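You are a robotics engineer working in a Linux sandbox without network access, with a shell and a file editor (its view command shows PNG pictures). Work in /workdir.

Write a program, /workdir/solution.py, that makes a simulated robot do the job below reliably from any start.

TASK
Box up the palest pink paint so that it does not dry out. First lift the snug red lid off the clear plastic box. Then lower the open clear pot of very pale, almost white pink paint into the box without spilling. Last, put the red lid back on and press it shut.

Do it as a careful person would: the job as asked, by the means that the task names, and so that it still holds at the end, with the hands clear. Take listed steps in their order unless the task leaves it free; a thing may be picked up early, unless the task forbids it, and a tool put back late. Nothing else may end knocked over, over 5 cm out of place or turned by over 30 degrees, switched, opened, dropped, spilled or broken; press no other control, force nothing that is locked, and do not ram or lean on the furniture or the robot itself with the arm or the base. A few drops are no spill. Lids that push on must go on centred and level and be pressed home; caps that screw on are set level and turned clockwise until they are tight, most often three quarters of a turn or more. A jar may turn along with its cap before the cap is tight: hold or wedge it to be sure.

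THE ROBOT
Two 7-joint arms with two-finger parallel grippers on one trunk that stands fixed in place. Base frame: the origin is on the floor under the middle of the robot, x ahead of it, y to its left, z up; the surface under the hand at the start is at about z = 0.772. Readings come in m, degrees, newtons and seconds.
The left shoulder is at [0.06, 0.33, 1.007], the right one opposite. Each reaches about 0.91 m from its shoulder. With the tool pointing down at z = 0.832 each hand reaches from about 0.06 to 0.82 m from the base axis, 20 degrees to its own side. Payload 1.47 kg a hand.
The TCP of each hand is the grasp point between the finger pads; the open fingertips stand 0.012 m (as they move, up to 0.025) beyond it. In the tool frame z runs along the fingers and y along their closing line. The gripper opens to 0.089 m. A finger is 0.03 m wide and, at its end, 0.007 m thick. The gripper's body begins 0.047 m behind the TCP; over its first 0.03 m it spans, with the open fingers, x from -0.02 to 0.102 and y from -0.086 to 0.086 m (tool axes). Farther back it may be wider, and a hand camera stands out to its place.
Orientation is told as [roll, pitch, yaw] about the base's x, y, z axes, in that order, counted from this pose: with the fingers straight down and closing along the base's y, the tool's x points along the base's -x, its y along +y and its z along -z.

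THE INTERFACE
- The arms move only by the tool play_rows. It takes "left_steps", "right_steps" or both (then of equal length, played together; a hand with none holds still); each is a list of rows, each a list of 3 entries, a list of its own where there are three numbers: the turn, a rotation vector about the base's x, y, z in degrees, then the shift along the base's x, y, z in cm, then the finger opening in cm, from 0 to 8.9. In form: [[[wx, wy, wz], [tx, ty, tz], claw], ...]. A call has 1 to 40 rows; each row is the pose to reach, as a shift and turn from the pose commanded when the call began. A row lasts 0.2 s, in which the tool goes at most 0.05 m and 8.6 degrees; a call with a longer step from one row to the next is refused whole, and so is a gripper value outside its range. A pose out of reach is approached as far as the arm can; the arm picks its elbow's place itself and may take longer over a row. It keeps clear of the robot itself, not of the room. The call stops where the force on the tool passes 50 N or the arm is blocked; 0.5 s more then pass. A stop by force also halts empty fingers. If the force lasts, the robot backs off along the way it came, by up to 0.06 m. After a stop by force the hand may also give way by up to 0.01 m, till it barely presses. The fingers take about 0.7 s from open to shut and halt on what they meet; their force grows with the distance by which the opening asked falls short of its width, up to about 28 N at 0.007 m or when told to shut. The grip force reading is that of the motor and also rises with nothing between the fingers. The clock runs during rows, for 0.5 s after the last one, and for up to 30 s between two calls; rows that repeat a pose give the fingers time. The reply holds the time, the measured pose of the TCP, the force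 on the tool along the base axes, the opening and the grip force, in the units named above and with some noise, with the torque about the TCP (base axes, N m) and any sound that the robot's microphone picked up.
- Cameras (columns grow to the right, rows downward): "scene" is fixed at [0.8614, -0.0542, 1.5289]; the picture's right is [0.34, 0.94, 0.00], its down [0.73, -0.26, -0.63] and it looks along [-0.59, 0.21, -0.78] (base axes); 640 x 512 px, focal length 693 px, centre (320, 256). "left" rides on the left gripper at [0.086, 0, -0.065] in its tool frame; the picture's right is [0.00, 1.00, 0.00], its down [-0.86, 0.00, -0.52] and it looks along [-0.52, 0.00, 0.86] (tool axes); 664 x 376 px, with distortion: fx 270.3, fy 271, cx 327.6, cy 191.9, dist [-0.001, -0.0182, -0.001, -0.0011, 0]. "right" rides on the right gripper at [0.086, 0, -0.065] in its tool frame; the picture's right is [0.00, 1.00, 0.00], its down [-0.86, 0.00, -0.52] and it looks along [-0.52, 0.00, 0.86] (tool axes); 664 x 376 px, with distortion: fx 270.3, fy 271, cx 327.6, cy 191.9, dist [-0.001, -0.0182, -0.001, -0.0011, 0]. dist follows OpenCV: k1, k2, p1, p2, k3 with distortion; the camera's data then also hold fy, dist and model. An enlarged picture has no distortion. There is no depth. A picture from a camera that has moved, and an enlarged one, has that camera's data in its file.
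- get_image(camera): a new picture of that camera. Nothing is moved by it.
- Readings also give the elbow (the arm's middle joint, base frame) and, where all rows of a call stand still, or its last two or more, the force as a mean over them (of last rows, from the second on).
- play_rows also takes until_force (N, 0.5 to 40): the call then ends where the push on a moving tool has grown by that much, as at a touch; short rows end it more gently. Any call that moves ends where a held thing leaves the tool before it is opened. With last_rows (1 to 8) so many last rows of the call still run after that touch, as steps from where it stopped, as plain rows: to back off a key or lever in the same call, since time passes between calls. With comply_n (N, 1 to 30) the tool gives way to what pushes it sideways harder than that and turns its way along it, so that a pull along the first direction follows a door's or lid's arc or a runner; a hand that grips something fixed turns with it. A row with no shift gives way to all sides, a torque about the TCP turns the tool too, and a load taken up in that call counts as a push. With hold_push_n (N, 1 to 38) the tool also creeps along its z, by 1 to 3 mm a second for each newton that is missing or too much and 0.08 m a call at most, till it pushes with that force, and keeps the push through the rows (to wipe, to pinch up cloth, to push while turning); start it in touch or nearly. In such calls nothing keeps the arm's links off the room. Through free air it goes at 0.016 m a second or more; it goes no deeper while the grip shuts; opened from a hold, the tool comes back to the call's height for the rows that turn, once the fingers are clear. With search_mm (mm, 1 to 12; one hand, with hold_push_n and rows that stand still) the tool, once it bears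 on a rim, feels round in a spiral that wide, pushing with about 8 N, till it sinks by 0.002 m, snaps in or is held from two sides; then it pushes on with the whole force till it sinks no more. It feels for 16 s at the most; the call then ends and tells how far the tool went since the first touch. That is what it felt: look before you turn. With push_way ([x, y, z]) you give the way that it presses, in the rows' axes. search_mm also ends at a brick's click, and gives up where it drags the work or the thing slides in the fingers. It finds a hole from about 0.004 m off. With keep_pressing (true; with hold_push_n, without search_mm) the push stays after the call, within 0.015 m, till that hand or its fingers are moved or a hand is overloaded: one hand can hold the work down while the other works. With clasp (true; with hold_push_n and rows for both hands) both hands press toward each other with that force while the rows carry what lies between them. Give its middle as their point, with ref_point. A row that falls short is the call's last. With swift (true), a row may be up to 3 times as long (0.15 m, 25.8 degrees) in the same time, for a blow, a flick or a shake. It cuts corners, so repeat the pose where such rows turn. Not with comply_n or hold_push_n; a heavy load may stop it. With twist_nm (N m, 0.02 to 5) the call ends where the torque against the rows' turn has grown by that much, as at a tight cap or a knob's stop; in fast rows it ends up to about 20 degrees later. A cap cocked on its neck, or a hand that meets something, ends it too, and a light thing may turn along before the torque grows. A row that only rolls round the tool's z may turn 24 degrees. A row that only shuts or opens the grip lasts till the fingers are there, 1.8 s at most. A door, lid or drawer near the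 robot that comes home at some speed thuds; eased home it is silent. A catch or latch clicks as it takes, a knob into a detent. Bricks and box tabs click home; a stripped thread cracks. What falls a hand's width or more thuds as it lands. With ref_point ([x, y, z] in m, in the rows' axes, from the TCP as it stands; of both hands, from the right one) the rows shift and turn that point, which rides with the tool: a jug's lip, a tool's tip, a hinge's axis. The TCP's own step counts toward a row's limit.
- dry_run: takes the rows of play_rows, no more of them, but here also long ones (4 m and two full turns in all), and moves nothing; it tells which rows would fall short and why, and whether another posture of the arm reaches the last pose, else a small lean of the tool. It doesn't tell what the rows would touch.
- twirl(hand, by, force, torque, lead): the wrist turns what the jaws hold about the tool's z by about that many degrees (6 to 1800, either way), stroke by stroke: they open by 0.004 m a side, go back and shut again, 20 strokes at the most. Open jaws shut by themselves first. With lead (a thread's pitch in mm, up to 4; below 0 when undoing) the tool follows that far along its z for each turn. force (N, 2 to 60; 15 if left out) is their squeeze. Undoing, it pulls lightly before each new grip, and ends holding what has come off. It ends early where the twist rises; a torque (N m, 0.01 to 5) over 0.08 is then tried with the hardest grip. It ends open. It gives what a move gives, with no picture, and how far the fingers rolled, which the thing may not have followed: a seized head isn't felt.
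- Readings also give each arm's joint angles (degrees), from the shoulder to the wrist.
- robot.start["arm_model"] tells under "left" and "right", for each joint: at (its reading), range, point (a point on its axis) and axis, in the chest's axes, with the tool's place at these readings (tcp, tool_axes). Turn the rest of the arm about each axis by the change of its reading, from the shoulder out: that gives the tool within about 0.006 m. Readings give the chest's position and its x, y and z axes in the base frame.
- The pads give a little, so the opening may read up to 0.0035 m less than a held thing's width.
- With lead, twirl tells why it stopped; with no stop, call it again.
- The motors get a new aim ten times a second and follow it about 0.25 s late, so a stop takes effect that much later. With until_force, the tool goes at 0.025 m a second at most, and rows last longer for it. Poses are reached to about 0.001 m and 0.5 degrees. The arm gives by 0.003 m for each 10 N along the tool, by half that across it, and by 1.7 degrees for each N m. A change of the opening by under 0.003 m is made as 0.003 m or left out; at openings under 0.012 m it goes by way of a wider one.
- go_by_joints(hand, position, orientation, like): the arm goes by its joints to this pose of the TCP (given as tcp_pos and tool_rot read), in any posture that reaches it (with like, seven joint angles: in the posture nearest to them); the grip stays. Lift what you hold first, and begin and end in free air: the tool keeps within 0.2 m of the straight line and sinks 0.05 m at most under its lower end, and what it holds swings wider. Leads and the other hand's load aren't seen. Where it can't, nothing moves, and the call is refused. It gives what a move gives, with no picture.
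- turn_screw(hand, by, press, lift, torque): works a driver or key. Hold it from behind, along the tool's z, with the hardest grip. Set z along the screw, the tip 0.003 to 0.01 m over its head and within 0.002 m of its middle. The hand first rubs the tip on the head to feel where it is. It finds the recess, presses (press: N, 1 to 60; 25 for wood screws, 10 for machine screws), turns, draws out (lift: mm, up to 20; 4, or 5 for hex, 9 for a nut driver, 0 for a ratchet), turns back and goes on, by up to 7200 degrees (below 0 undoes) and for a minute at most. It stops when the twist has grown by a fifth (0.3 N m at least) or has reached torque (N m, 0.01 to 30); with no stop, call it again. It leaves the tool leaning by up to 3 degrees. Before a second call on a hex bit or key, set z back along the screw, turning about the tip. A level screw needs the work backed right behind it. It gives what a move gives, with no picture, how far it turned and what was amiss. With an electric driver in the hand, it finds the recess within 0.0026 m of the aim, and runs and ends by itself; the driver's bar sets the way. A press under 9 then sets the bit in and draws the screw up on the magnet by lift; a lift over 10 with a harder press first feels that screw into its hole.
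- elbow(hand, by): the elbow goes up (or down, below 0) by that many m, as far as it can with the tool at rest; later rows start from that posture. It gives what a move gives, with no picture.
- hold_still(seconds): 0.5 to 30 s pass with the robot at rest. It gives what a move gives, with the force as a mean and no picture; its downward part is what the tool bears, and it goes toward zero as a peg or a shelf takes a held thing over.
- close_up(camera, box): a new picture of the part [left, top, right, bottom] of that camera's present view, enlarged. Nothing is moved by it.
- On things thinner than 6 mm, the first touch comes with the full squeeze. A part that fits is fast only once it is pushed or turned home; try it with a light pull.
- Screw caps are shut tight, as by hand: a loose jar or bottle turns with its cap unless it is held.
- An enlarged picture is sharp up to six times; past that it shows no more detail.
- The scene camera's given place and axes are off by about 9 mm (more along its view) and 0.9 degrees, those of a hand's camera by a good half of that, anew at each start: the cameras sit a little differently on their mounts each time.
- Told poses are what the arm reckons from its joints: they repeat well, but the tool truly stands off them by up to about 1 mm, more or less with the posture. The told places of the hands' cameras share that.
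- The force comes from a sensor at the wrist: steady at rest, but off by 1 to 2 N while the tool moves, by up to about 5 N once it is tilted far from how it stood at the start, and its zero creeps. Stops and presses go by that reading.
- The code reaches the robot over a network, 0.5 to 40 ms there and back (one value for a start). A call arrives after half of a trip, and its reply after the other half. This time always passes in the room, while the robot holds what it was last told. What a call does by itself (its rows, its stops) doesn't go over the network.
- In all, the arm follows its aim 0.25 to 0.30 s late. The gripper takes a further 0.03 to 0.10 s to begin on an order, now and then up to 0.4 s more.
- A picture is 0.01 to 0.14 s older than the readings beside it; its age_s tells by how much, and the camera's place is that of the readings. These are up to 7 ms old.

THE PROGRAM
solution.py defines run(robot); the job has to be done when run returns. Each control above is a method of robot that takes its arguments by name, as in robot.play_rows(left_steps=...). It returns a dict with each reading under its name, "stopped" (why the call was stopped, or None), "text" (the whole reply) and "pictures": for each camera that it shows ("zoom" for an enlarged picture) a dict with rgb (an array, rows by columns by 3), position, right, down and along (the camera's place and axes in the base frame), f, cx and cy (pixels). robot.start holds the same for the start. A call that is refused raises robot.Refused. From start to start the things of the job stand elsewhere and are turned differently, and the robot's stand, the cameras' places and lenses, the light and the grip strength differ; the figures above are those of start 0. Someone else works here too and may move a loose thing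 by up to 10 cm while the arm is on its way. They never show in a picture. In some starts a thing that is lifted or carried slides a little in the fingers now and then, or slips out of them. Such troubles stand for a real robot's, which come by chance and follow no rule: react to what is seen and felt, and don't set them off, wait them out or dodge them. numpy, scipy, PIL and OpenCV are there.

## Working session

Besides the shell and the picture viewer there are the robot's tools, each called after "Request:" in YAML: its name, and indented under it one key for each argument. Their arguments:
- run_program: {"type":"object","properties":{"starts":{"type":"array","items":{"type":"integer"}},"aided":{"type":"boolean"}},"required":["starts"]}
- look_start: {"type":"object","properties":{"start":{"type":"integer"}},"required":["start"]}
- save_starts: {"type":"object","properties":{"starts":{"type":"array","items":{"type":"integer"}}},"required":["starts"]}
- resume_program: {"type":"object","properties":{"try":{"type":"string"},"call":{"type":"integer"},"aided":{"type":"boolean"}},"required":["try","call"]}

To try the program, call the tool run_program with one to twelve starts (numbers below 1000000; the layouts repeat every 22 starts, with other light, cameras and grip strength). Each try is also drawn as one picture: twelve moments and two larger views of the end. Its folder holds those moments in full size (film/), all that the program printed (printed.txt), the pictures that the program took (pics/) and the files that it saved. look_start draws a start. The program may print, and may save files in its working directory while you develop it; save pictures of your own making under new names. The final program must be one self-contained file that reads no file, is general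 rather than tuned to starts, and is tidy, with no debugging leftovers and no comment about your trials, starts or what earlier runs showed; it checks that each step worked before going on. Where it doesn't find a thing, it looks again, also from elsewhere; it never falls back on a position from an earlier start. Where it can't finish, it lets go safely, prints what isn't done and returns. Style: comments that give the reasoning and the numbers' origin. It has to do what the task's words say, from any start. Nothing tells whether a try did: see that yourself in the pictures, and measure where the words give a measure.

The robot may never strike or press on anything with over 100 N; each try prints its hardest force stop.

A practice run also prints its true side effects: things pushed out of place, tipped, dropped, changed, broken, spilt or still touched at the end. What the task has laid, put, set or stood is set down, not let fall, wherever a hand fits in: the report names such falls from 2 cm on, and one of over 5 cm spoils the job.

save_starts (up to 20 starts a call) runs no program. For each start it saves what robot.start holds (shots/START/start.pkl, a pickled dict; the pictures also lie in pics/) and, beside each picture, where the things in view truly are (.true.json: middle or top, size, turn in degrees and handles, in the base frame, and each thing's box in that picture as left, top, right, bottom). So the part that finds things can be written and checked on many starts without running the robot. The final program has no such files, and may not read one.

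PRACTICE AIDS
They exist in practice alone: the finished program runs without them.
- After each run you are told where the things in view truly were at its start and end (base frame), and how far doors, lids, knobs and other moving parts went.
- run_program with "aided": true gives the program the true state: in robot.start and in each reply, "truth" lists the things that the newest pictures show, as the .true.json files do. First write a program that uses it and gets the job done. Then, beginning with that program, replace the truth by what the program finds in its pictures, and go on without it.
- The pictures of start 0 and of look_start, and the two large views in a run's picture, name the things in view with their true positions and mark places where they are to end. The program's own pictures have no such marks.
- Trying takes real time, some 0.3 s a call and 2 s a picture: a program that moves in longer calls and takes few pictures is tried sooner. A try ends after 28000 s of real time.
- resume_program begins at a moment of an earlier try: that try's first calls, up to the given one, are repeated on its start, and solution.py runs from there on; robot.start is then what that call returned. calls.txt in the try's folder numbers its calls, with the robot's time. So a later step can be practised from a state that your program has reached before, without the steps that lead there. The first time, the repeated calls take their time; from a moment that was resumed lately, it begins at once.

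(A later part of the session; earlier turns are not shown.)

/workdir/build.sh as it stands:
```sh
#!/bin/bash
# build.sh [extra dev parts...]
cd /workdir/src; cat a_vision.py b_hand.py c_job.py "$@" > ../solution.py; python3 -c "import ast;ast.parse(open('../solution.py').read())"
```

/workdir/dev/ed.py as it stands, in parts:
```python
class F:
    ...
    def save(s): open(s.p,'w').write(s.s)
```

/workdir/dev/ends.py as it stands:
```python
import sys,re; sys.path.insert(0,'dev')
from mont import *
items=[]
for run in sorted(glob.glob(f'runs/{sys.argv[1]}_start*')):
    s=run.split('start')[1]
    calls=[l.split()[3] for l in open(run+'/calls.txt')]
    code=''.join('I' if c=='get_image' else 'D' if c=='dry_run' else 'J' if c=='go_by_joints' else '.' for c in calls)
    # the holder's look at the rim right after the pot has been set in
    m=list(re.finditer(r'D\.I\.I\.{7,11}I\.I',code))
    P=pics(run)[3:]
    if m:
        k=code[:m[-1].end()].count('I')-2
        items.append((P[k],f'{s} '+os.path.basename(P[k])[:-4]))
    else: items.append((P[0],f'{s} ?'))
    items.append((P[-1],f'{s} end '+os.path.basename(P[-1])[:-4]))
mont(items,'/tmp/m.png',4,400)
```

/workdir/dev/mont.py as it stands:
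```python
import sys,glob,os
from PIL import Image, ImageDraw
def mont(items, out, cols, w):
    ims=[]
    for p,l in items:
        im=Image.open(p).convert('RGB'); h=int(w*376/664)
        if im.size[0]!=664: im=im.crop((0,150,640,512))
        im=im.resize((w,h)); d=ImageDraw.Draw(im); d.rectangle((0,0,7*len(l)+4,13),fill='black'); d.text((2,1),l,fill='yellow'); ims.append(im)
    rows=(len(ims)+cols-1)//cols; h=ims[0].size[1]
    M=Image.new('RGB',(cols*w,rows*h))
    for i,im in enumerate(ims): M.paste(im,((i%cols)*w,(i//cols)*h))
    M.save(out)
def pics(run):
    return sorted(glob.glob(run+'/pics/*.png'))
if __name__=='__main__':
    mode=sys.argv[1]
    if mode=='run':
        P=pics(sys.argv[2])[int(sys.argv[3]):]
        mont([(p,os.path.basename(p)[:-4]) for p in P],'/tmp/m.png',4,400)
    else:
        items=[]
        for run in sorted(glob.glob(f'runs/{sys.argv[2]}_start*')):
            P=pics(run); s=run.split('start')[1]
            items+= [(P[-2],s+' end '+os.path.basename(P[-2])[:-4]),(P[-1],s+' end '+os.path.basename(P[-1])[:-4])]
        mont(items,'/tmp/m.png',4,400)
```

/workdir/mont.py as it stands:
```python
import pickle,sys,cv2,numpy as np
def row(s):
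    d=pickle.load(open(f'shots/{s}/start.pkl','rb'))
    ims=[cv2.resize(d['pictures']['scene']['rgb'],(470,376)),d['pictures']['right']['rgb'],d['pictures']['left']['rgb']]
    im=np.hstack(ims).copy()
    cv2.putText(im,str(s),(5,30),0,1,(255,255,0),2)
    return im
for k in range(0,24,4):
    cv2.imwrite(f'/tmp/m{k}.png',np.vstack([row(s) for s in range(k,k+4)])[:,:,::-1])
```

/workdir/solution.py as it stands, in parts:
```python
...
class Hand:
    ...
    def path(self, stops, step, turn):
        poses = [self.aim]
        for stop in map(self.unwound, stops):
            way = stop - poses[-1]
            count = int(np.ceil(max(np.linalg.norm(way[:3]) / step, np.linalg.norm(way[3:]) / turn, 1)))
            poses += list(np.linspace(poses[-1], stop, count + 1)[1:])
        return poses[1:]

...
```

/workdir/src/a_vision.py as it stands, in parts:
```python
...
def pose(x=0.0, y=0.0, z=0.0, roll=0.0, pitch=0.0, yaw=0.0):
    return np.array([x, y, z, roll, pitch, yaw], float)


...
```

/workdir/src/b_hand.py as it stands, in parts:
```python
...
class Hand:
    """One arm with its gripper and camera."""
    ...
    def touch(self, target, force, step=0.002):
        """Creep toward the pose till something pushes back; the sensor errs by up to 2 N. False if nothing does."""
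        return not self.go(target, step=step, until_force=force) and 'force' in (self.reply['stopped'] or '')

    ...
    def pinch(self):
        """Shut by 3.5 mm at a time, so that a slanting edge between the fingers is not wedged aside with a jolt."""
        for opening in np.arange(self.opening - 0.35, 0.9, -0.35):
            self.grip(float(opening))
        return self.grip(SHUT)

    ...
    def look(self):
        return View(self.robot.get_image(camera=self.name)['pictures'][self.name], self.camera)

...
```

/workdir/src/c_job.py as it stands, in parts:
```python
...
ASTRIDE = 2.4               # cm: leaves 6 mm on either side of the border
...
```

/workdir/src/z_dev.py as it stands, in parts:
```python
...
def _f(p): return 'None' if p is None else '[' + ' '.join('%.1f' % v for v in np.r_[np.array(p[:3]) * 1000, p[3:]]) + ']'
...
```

View /tmp/m.png

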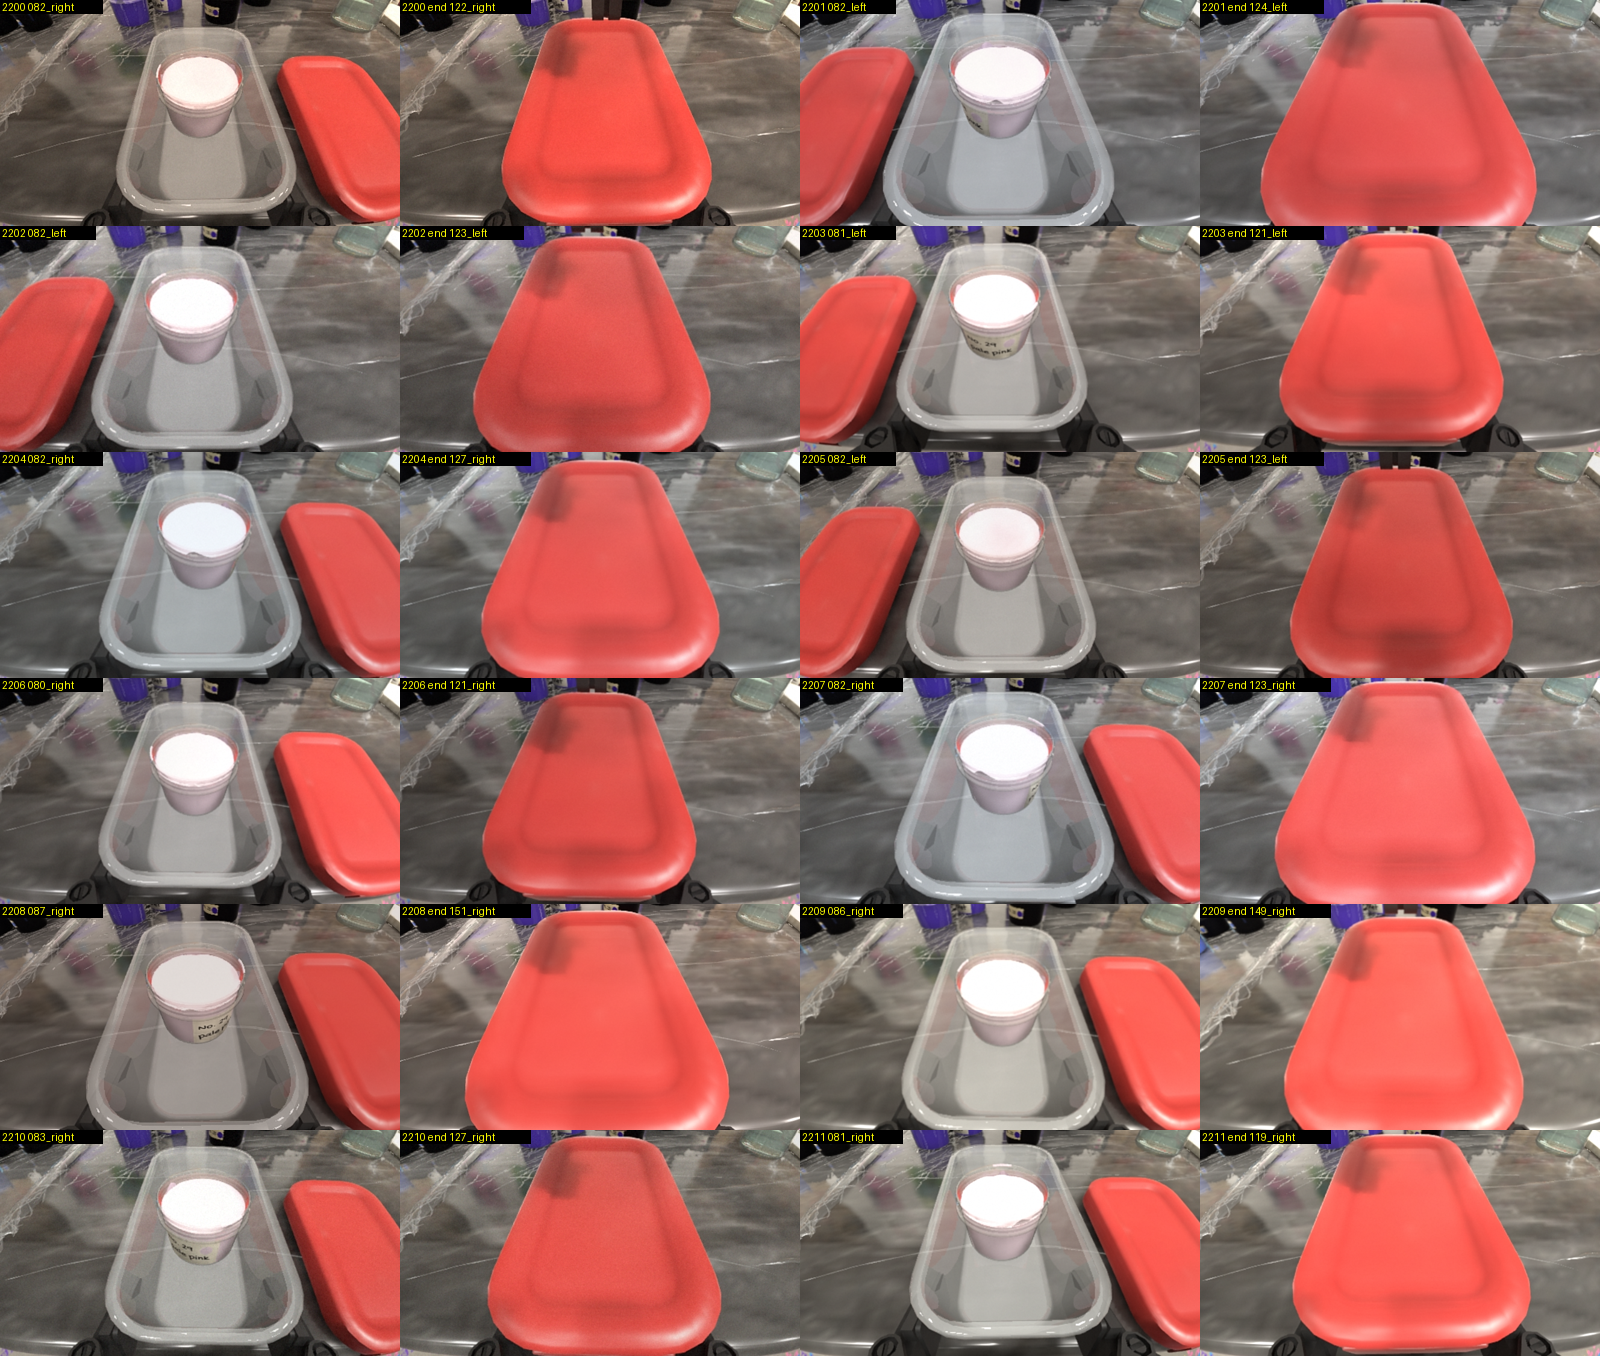

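Request:
run_program:
  starts: [2212,2213,2214,2215,2216,2217,2218,2219,2220,2221]
  aided: false

```text
start 2212: the program ran to its end; ended at 151 s after 108 calls; force stops 0; side effects: none; picture: runs/047_start2212/film.png
truly, at the start (base frame, m): odds box middle [0.58, 0.0, 0.802], turned 0.0 degrees; pot of pale pink paint middle [0.713, 0.162, 0.799], turned -23.0 degrees; lid middle [0.58, 0.0, 0.831], turned 0.0 degrees
truly, at the end (base frame, m): odds box middle [0.58, 0.0, 0.802], turned 0.0 degrees; pot of pale pink paint middle [0.592, 0.001, 0.803], turned -23.0 degrees; lid middle [0.58, 0.0, 0.831], turned 0.0 degrees; finished canvas middle [0.62, 0.43, 0.756], turned -99.0 degrees; pot of violet paint middle [0.827, -0.045, 0.799], turned -143.0 degrees; pot of violet paint middle [0.821, 0.119, 0.799], turned -139.0 degrees; pot of cobalt paint middle [0.781, 0.436, 0.775], turned -131.0 degrees; pot of violet paint middle [0.881, 0.062, 0.855], turned -121.0 degrees; pot lid middle [0.881, 0.061, 0.822], turned -125.0 degrees; pot of violet paint middle [0.881, 0.061, 0.799], turned -125.0 degrees
Done: the pot is in the box and the lid is shut.

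start 2213: the program ran to its end; ended at 146 s after 107 calls; force stops 0; side effects: none; picture: runs/047_start2213/film.png
truly, at the start (base frame, m): odds box middle [0.53, -0.05, 0.802], turned 0.0 degrees; pot of pale pink paint middle [0.561, 0.062, 0.799], turned -92.0 degrees; lid middle [0.53, -0.05, 0.831], turned 0.0 degrees
truly, at the end (base frame, m): odds box middle [0.53, -0.049, 0.802], turned 0.0 degrees; lid middle [0.53, -0.049, 0.831], turned -1.0 degrees; finished canvas middle [0.57, 0.38, 0.756], turned -99.0 degrees; pot of cobalt paint middle [0.731, 0.386, 0.775], turned -131.0 degrees; pot of violet paint middle [0.777, -0.095, 0.799], turned -143.0 degrees; pot of violet paint middle [0.771, 0.069, 0.799], turned -139.0 degrees; sheet of paper middle [0.55, 0.64, 0.748], its own corners [[0.471, 0.741, 0.748], [0.482, 0.531, 0.749], [0.63, 0.539, 0.748], [0.619, 0.749, 0.748]], 100% lying open; pot of cobalt paint middle [0.813, 0.387, 0.775], turned -109.0 degrees; cup of sky blue paint middle [0.799, 0.483, 0.775], turned -126.0 degrees; pot of cobalt paint middle [0.817, 0.301, 0.775], turned -141.0 degrees; pot of violet paint middle [0.831, 0.012, 0.855], turned -121.0 degrees; pot lid middle [0.831, 0.011, 0.822], turned -125.0 degrees; pot of violet paint middle [0.831, 0.011, 0.799], turned -125.0 degrees
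Done: the pot is in the box and the lid is shut.

start 2214: the program ran to its end; ended at 145 s after 105 calls; force stops 0; side effects: none; picture: runs/047_start2214/film.png
truly, at the start (base frame, m): odds box middle [0.53, 0.05, 0.802], turned 0.0 degrees; pot of pale pink paint middle [0.635, -0.057, 0.799], turned 77.0 degrees; lid middle [0.53, 0.05, 0.831], turned 0.0 degrees; rinse jar middle [0.76, -0.245, 0.822], turned -90.0 degrees; finished canvas middle [0.57, 0.48, 0.756], turned -99.0 degrees
truly, at the end (base frame, m): odds box middle [0.53, 0.05, 0.802], turned 0.0 degrees; lid middle [0.53, 0.05, 0.831], turned 0.0 degrees; rinse jar middle [0.76, -0.245, 0.822], turned -90.0 degrees; pot of violet paint middle [0.777, 0.005, 0.799], turned -143.0 degrees; canvas middle [0.785, -0.4, 0.78], turned -88.0 degrees; pot of violet paint middle [0.771, 0.169, 0.799], turned -139.0 degrees; pot of violet paint middle [0.831, 0.112, 0.855], turned -121.0 degrees; pot lid middle [0.831, 0.111, 0.822], turned -125.0 degrees; pot of violet paint middle [0.831, 0.111, 0.799], turned -125.0 degrees; canvas middle [0.785, -0.58, 0.78], turned -93.0 degrees
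Done: the pot is in the box and the lid is shut.

start 2215: the program ran to its end; ended at 146 s after 107 calls; force stops 0; side effects: none; picture: runs/047_start2215/film.png
truly, at the start (base frame, m): odds box middle [0.48, 0.0, 0.802], turned 0.0 degrees; pot of pale pink paint middle [0.507, 0.123, 0.799], turned 113.0 degrees; lid middle [0.48, 0.0, 0.831], turned 0.0 degrees; finished canvas middle [0.52, 0.43, 0.756], turned -99.0 degrees; rinse jar middle [0.71, -0.295, 0.822], turned -90.0 degrees; pot of violet paint middle [0.721, 0.119, 0.799], turned -139.0 degrees; pot of violet paint middle [0.727, -0.045, 0.799], turned -143.0 degrees
truly, at the end (base frame, m): odds box middle [0.481, 0.002, 0.802], turned -1.0 degrees; lid middle [0.481, 0.002, 0.831], turned -1.0 degrees; finished canvas middle [0.52, 0.43, 0.756], turned -99.0 degrees; pot of cobalt paint middle [0.681, 0.436, 0.775], turned -131.0 degrees; pot of cobalt paint middle [0.767, 0.351, 0.775], turned -141.0 degrees; pot of cobalt paint middle [0.763, 0.437, 0.775], turned -109.0 degrees; pot of violet paint middle [0.727, -0.045, 0.799], turned -143.0 degrees; pot of violet paint middle [0.721, 0.119, 0.799], turned -139.0 degrees; cup of sky blue paint middle [0.749, 0.533, 0.775], turned -126.0 degrees; pot of violet paint middle [0.781, 0.062, 0.855], turned -121.0 degrees; pot lid middle [0.781, 0.061, 0.822], turned -125.0 degrees; pot of violet paint middle [0.781, 0.061, 0.799], turned -125.0 degrees; sheet of paper middle [0.5, 0.69, 0.748], its own corners [[0.421, 0.791, 0.748], [0.432, 0.581, 0.749], [0.58, 0.589, 0.748], [0.569, 0.799, 0.748]], 100% lying open
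Done: the pot is in the box and the lid is shut.

start 2216: the program ran to its end; ended at 153 s after 109 calls; force stops 0; side effects: none; picture: runs/047_start2216/film.png
truly, at the start (base frame, m): odds box middle [0.53, -0.05, 0.802], turned 0.0 degrees; pot of pale pink paint middle [0.669, 0.058, 0.799], turned 93.0 degrees; lid middle [0.53, -0.05, 0.831], turned 0.0 degrees
truly, at the end (base frame, m): odds box middle [0.531, -0.05, 0.802], turned 0.0 degrees; lid middle [0.531, -0.05, 0.831], turned 0.0 degrees; finished canvas middle [0.57, 0.38, 0.756], turned -99.0 degrees; pot of cobalt paint middle [0.731, 0.386, 0.775], turned -131.0 degrees; pot of violet paint middle [0.777, -0.095, 0.799], turned -143.0 degrees; pot of violet paint middle [0.771, 0.069, 0.799], turned -139.0 degrees; sheet of paper middle [0.55, 0.64, 0.748], its own corners [[0.471, 0.741, 0.748], [0.482, 0.531, 0.749], [0.63, 0.539, 0.748], [0.619, 0.749, 0.748]], 100% lying open; pot of cobalt paint middle [0.813, 0.387, 0.775], turned -109.0 degrees; cup of sky blue paint middle [0.799, 0.483, 0.775], turned -126.0 degrees; pot of cobalt paint middle [0.817, 0.301, 0.775], turned -141.0 degrees; pot of violet paint middle [0.831, 0.012, 0.855], turned -121.0 degrees; pot lid middle [0.831, 0.011, 0.822], turned -125.0 degrees; pot of violet paint middle [0.831, 0.011, 0.799], turned -125.0 degrees
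Done: the pot is in the box and the lid is shut.

start 2217: the program ran to its end; ended at 245 s after 205 calls; force stops 0; side effects: none; picture: runs/047_start2217/film.png
truly, at the start (base frame, m): odds box middle [0.53, -0.05, 0.802], turned 0.0 degrees; pot of pale pink paint middle [0.651, 0.071, 0.799], turned -121.0 degrees; lid middle [0.53, -0.05, 0.831], turned 0.0 degrees
truly, at the end (base frame, m): odds box middle [0.53, -0.049, 0.802], turned 0.0 degrees; lid middle [0.53, -0.049, 0.831], turned -1.0 degrees; finished canvas middle [0.57, 0.38, 0.756], turned -99.0 degrees; pot of cobalt paint middle [0.731, 0.386, 0.775], turned -131.0 degrees; pot of violet paint middle [0.777, -0.095, 0.799], turned -143.0 degrees; pot of violet paint middle [0.771, 0.069, 0.799], turned -139.0 degrees; sheet of paper middle [0.55, 0.64, 0.748], its own corners [[0.471, 0.741, 0.748], [0.482, 0.531, 0.749], [0.629, 0.539, 0.748], [0.618, 0.749, 0.748]], 100% lying open; pot of cobalt paint middle [0.813, 0.387, 0.775], turned -109.0 degrees; cup of sky blue paint middle [0.799, 0.483, 0.775], turned -126.0 degrees; pot of cobalt paint middle [0.817, 0.302, 0.775], turned -141.0 degrees; pot of violet paint middle [0.831, 0.012, 0.855], turned -121.0 degrees; pot lid middle [0.831, 0.011, 0.822], turned -125.0 degrees; pot of violet paint middle [0.831, 0.011, 0.799], turned -125.0 degrees
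Done: the pot is in the box and the lid is shut.

start 2218: the program ran to its end; ended at 168 s after 135 calls; force stops 0; side effects: none; picture: runs/047_start2218/film.png
truly, at the start (base frame, m): odds box middle [0.48, 0.0, 0.802], turned 0.0 degrees; pot of pale pink paint middle [0.59, 0.168, 0.799], turned -154.0 degrees; lid middle [0.48, 0.0, 0.831], turned 0.0 degrees; pot of violet paint middle [0.727, -0.045, 0.799], turned -143.0 degrees; rinse jar middle [0.71, -0.295, 0.822], turned -90.0 degrees; finished canvas middle [0.52, 0.43, 0.756], turned -99.0 degrees; pot of violet paint middle [0.721, 0.119, 0.799], turned -139.0 degrees; pot of violet paint middle [0.781, 0.062, 0.855], turned -121.0 degrees; pot lid middle [0.781, 0.061, 0.822], turned -125.0 degrees; pot of violet paint middle [0.808, -0.133, 0.799], turned 28.0 degrees; pot of purple paint middle [0.803, -0.042, 0.799], turned -141.0 degrees
truly, at the end (base frame, m): odds box middle [0.48, 0.0, 0.802], turned 0.0 degrees; pot of pale pink paint middle [0.492, 0.001, 0.803], turned -155.0 degrees; lid middle [0.48, 0.0, 0.831], turned 0.0 degrees; finished canvas middle [0.52, 0.43, 0.756], turned -99.0 degrees; pot of cobalt paint middle [0.681, 0.436, 0.775], turned -131.0 degrees; pot of cobalt paint middle [0.767, 0.351, 0.775], turned -141.0 degrees; pot of violet paint middle [0.727, -0.045, 0.799], turned -143.0 degrees; pot of cobalt paint middle [0.763, 0.437, 0.775], turned -109.0 degrees; pot of violet paint middle [0.721, 0.119, 0.799], turned -139.0 degrees; cup of sky blue paint middle [0.749, 0.533, 0.775], turned -126.0 degrees; pot of violet paint middle [0.781, 0.062, 0.855], turned -121.0 degrees; pot lid middle [0.781, 0.061, 0.822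], turned -125.0 degrees; pot of violet paint middle [0.781, 0.061, 0.799], turned -125.0 degrees; sheet of paper middle [0.5, 0.69, 0.748], its own corners [[0.421, 0.791, 0.748], [0.432, 0.581, 0.749], [0.58, 0.589, 0.748], [0.569, 0.799, 0.748]], 100% lying open
Done: the pot is in the box and the lid is shut.

start 2219: the program ran to its end; ended at 148 s after 108 calls; force stops 0; side effects: none; picture: runs/047_start2219/film.png
truly, at the start (base frame, m): odds box middle [0.53, 0.0, 0.802], turned 0.0 degrees; pot of pale pink paint middle [0.648, 0.149, 0.799], turned 69.0 degrees; lid middle [0.53, 0.0, 0.831], turned 0.0 degrees; finished canvas middle [0.57, 0.43, 0.756], turned -99.0 degrees
truly, at the end (base frame, m): odds box middle [0.53, 0.0, 0.802], turned 0.0 degrees; pot of pale pink paint middle [0.541, -0.001, 0.803], turned 69.0 degrees; lid middle [0.53, 0.0, 0.831], turned 0.0 degrees; finished canvas middle [0.57, 0.43, 0.756], turned -99.0 degrees; pot of cobalt paint middle [0.731, 0.436, 0.775], turned -131.0 degrees; pot of violet paint middle [0.777, -0.045, 0.799], turned -143.0 degrees; pot of violet paint middle [0.771, 0.119, 0.799], turned -139.0 degrees; pot of cobalt paint middle [0.817, 0.351, 0.775], turned -141.0 degrees; pot of cobalt paint middle [0.813, 0.437, 0.775], turned -109.0 degrees; pot of violet paint middle [0.831, 0.062, 0.855], turned -121.0 degrees; pot lid middle [0.831, 0.061, 0.822], turned -125.0 degrees; cup of sky blue paint middle [0.799, 0.533, 0.775], turned -126.0 degrees; pot of violet paint middle [0.831, 0.061, 0.799], turned -125.0 degrees
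Done: the pot is in the box and the lid is shut.

start 2220: the program ran to its end; ended at 150 s after 110 calls; force stops 0; side effects: none; picture: runs/047_start2220/film.png
truly, at the start (base frame, m): odds box middle [0.58, 0.05, 0.802], turned 0.0 degrees; pot of pale pink paint middle [0.723, -0.071, 0.799], turned -159.0 degrees; lid middle [0.58, 0.05, 0.831], turned 0.0 degrees
truly, at the end (base frame, m): odds box middle [0.58, 0.049, 0.802], turned 0.0 degrees; pot of pale pink paint middle [0.593, 0.046, 0.803], turned -72.0 degrees; lid middle [0.58, 0.049, 0.831], turned 0.0 degrees; pot of violet paint middle [0.827, 0.005, 0.799], turned -143.0 degrees; pot of violet paint middle [0.821, 0.169, 0.799], turned -139.0 degrees; rinse jar middle [0.81, -0.245, 0.822], turned -90.0 degrees; canvas middle [0.835, -0.4, 0.78], turned -88.0 degrees; pot of violet paint middle [0.881, 0.112, 0.855], turned -121.0 degrees; pot lid middle [0.881, 0.111, 0.822], turned -125.0 degrees; pot of violet paint middle [0.881, 0.111, 0.799], turned -125.0 degrees
Done: the pot is in the box and the lid is shut.

start 2221: the program ran to its end; ended at 162 s after 116 calls; force stops 0; side effects: none; picture: runs/047_start2221/film.png
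truly, at the start (base frame, m): odds box middle [0.53, -0.05, 0.802], turned 0.0 degrees; pot of pale pink paint middle [0.596, 0.081, 0.799], turned -16.0 degrees; lid middle [0.53, -0.05, 0.831], turned 0.0 degrees; pot of violet paint middle [0.777, -0.095, 0.799], turned -143.0 degrees; rinse jar middle [0.76, -0.345, 0.822], turned -90.0 degrees
truly, at the end (base frame, m): odds box middle [0.53, -0.049, 0.802], turned 0.0 degrees; lid middle [0.53, -0.049, 0.831], turned -1.0 degrees; finished canvas middle [0.57, 0.38, 0.756], turned -99.0 degrees; pot of cobalt paint middle [0.731, 0.386, 0.775], turned -131.0 degrees; pot of violet paint middle [0.777, -0.095, 0.799], turned -143.0 degrees; pot of violet paint middle [0.771, 0.069, 0.799], turned -139.0 degrees; sheet of paper middle [0.55, 0.64, 0.748], its own corners [[0.471, 0.741, 0.748], [0.482, 0.531, 0.749], [0.629, 0.539, 0.748], [0.618, 0.749, 0.748]], 100% lying open; pot of cobalt paint middle [0.813, 0.387, 0.775], turned -109.0 degrees; cup of sky blue paint middle [0.799, 0.483, 0.775], turned -126.0 degrees; pot of cobalt paint middle [0.817, 0.302, 0.775], turned -141.0 degrees; pot of violet paint middle [0.831, 0.012, 0.855], turned -121.0 degrees; pot lid middle [0.831, 0.011, 0.822], turned -125.0 degrees; pot of violet paint middle [0.831, 0.011, 0.799], turned -125.0 degrees
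Done: the pot is in the box and the lid is shut.
```

```bash
cd /workdir; md5sum solution.py dev/final_v2.py; for d in runs/047_start*; do echo ${d##*start} $(awk '{printf "%s", ($4=="get_image")?"I":($4=="dry_run")?"D":($4=="go_by_joints")?"J":"."}' $d/calls.txt | cut -c33-); done; python dev/ends.py 047; python -c "
from PIL import Image
im=Image.open('/tmp/m.png'); im.resize((im.size[0]*3//4,im.size[1]*3//4)).save('/tmp/m.png')"
```

```text
72974683fa7c792b41bb01c78704059f  solution.py
72974683fa7c792b41bb01c78704059f  dev/final_v2.py
2212 D.I................IID.I.I........I.ID.I.........II.II.II...II.......II.J...
2213 D.I................IID.I.I.......I.ID.I.........II.II.II...II.......II.J...
2214 D.I................IID.I.I.......I.ID.I.........II.II...II........II.J...
2215 D.I................IID.I.I.......I.ID.I.........II.II.II...II.......II.J...
2216 D.I................IID.I.I........I.ID.I.........II.II.II...II........II.J...
2217 D.I................IID.I.I........I.ID.I.........II.II...II.I.ID.I..........ID.I..........ID.I..........ID.I..........ID.I..........ID.I.........II.II.II...II........II.J...
2218 D.I................IID.I.I........I.ID.I.........II.II.II...II.ID.I.........II.II.II...II.......II.J...
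2219 D.I................IID.I.I........I.ID.I.........II.II.II...II.......II.J...
2220 D.I................IIDD.I.I........I.ID.I.........II.II.II...II........II.J...
2221 D.I................IID.I.I.II.I.ID.I.I.......I.ID.I.........II.II...II.......II.J...
```

View /tmp/m.png

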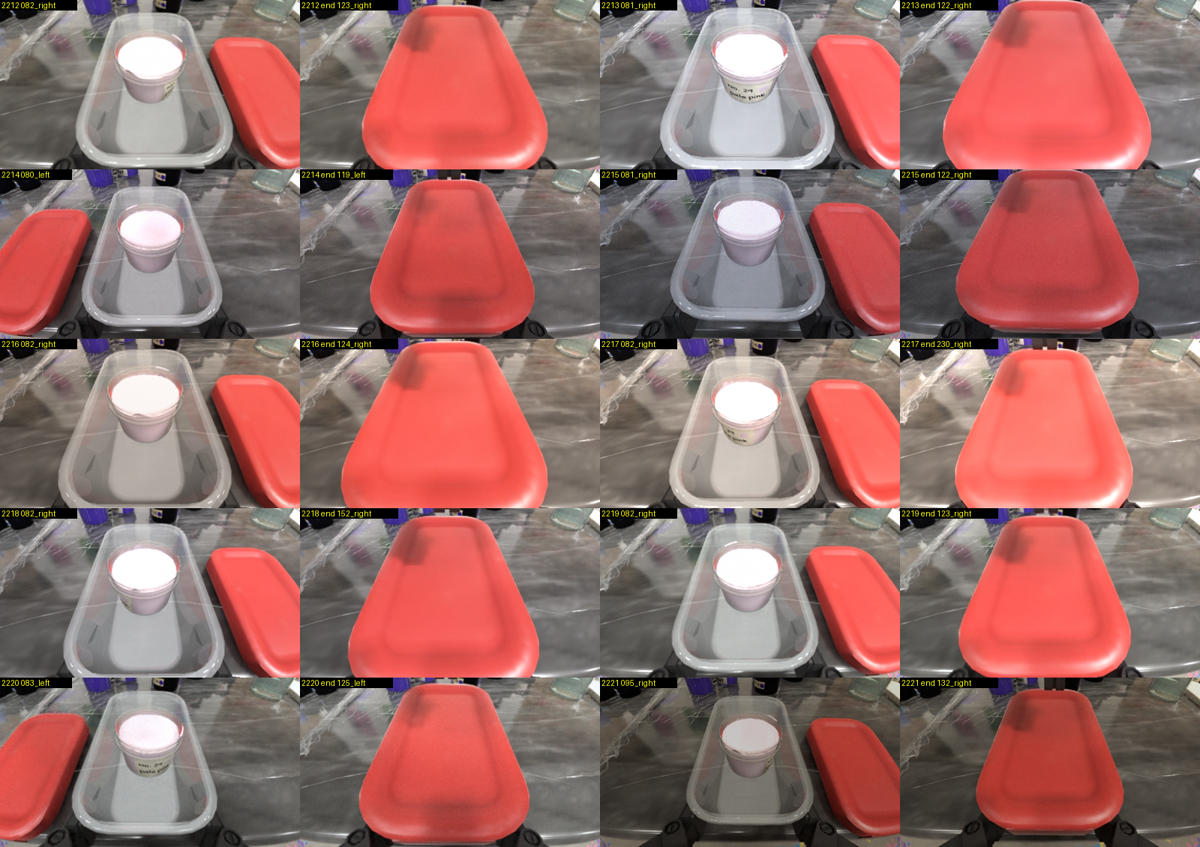

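```bash
cd /workdir; md5sum solution.py; python - <<'EOF'
import sys; sys.path.insert(0,'dev')
from mont import *
P=pics('runs/047_start2217')[27:43]
mont([(p,os.path.basename(p)[:-4]) for p in P],'/tmp/m.png',4,380)
EOF
sed -n 80,132p runs/047_start2217/calls.txt | awk '{printf "%s:%s%s ", $1,$2,($4=="get_image")?"I":($4=="dry_run")?"D":""}'
```

```text
72974683fa7c792b41bb01c78704059f  solution.py
80:119.2 81:121.0 82:121.0I 83:121.1I 84:122.2 85:122.2I 86:122.3I 87:123.5 88:124.8 89:126.0 90:126.0I 91:126.0I 92:128.1 93:128.2I 94:130.1 95:130.1I 96:130.6D 97:131.9 98:131.9I 99:133.0 100:135.4 101:136.6 102:137.6 103:138.5 104:139.5 105:140.7 106:141.8 107:143.0 108:144.5 109:144.5I 110:145.0D 111:146.3 112:146.3I 113:147.5 114:149.8 115:151.2 116:152.2 117:153.1 118:154.3 119:155.5 120:156.6 121:157.8 122:159.2 123:159.2I 124:159.9D 125:161.1 126:161.1I 127:162.8 128:165.1 129:167.1 130:168.0 131:169.0 132:170.0 
```

View /tmp/m.png

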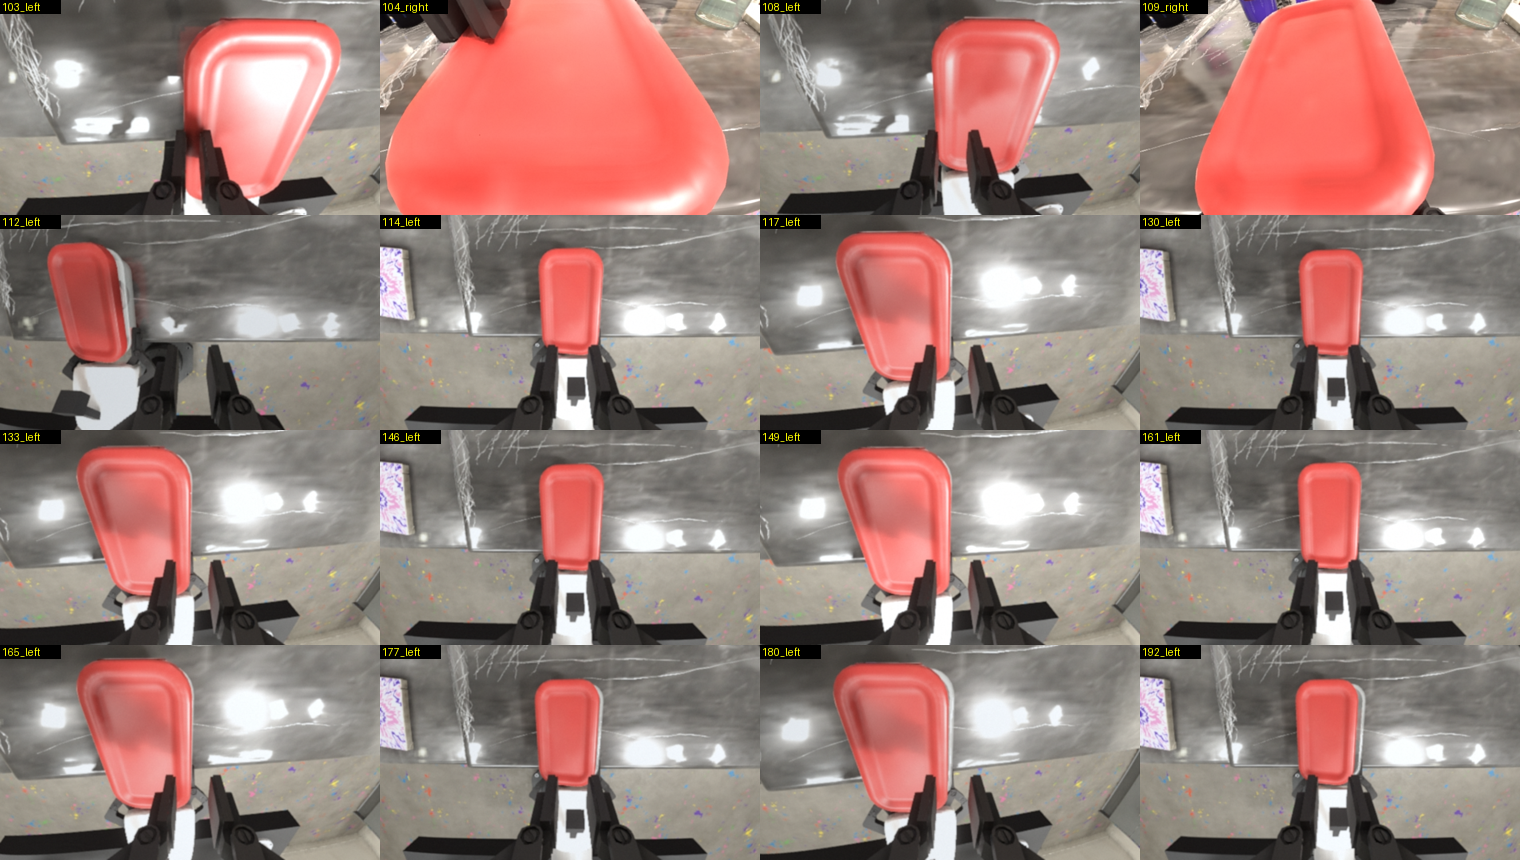

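```bash
cd /workdir && cat > src/x_res.py <<'EOF'

def _run(robot):
    w = Hand(robot, 'left'); w.opening = ASTRIDE
    print(_f(w.aim), [(t['name'], t['centre'], t['yaw'], t['tilt']) for t in robot.start['truth'] if t['name'] in ('lid', 'odds box')])
    w.touch(w.aim - pose(z=0.017), 2.2)
    w.look(); robot.get_image(camera='right')
    w.pinch()
    w.look(); robot.get_image(camera='right')
    print('\n'.join(_OUT))
EOF
./build.sh z_dev.py x_res.py
```

```text
(no output)
```

Request:
resume_program:
  try: "047_start2217"
  call: 99
  aided: true

```text
start 2217: the program ran to its end; ended at 141 s after 10 calls; force stops 0; side effects: lid box is still touched; lid box/cap is still touched; picture: runs/048_start2217/film.png
truly, at the start (base frame, m): odds box middle [0.53, -0.05, 0.802], turned 0.0 degrees; pot of pale pink paint middle [0.651, 0.071, 0.799], turned -121.0 degrees; lid middle [0.53, -0.05, 0.831], turned 0.0 degrees
truly, at the end (base frame, m): odds box middle [0.53, -0.049, 0.802], turned 0.0 degrees; lid middle [0.529, -0.045, 0.841], turned 0.0 degrees; pot of violet paint middle [0.777, -0.095, 0.799], turned -143.0 degrees; pot of violet paint middle [0.771, 0.069, 0.799], turned -139.0 degrees; pot of violet paint middle [0.831, 0.012, 0.855], turned -121.0 degrees; pot lid middle [0.831, 0.011, 0.822], turned -125.0 degrees; pot of violet paint middle [0.831, 0.011, 0.799], turned -125.0 degrees; pot of purple paint middle [0.853, -0.091, 0.799], turned -141.0 degrees; pot of violet paint middle [0.858, -0.183, 0.799], turned 28.0 degrees; rinse jar middle [0.76, -0.345, 0.822], turned -90.0 degrees; pot of violet paint middle [0.848, 0.086, 0.799], turned -137.0 degrees; pot lid middle [0.912, 0.019,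 0.822], turned -112.0 degrees; pot of violet paint middle [0.912, 0.019, 0.799], turned -112.0 degrees; pot of violet paint middle [0.922, 0.103, 0.855], turned -146.0 degrees; pot lid middle [0.922, 0.103, 0.822], turned -154.0 degrees; finished canvas middle [0.57, 0.38, 0.756], turned -99.0 degrees
[529.2 -78.2 886.7 11.1 1.4 180.0] [('odds box', [0.53, -0.049, 0.802], 0.0, 0), ('lid', [0.529, -0.041, 0.84], 0.0, 11)]
        TRUE odd [0.53, -0.049, 0.802] yaw 0.0 tilt 0
        TRUE pot [0.542, -0.05, 0.803] yaw -121.0 tilt 0
        TRUE lid [0.529, -0.041, 0.84] yaw 0.0 tilt 11
  1 135.4 - l [529.2 -78.5 874.1 11.1 1.5 179.9] F [0.3, -0.5, 0.7] w 0.0248 STOP stopped in row 9 (left hand): the force on th   
        TRUE lid [0.529, -0.042, 0.841] yaw 0.0 tilt 0
  4 136.7 - l [529.2 -78.5 874.0 11.1 1.5 179.9] F [0.3, -0.5, -0.1] w 0.02    
  5 137.7 - l [529.2 -78.4 874.1 11.1 1.5 179.9] F [0.2, -0.5, 0.0] w 0.0168    
        TRUE lid [0.529, -0.042, 0.841] yaw 0.0 tilt 2
  6 138.6 - l [529.2 -78.5 874.1 11.1 1.5 179.9] F [0.4, -0.5, 0.0] w 0.014    
  7 139.6 - l [529.2 -78.4 874.2 11.1 1.5 179.9] F [0.4, -0.4, -0.2] w 0.01    
  8 140.8 - l [529.2 -78.5 874.1 11.1 1.5 179.9] F [0.2, -0.4, 0.1] w 0.0    
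        TRUE lid [0.529, -0.045, 0.841] yaw 0.0 tilt 0
t 140.8
```

```bash
cd /workdir && ./build.sh; md5sum solution.py; python - <<'EOF'
import sys; sys.path.insert(0,'dev')
from mont import *
r=sorted(glob.glob('runs/*_start2217'))[-1]
mont([(p,os.path.basename(p)[:-4]) for p in pics(r)[-4:]],'/tmp/m.png',2,560)
EOF
```

```text
72974683fa7c792b41bb01c78704059f  solution.py
```

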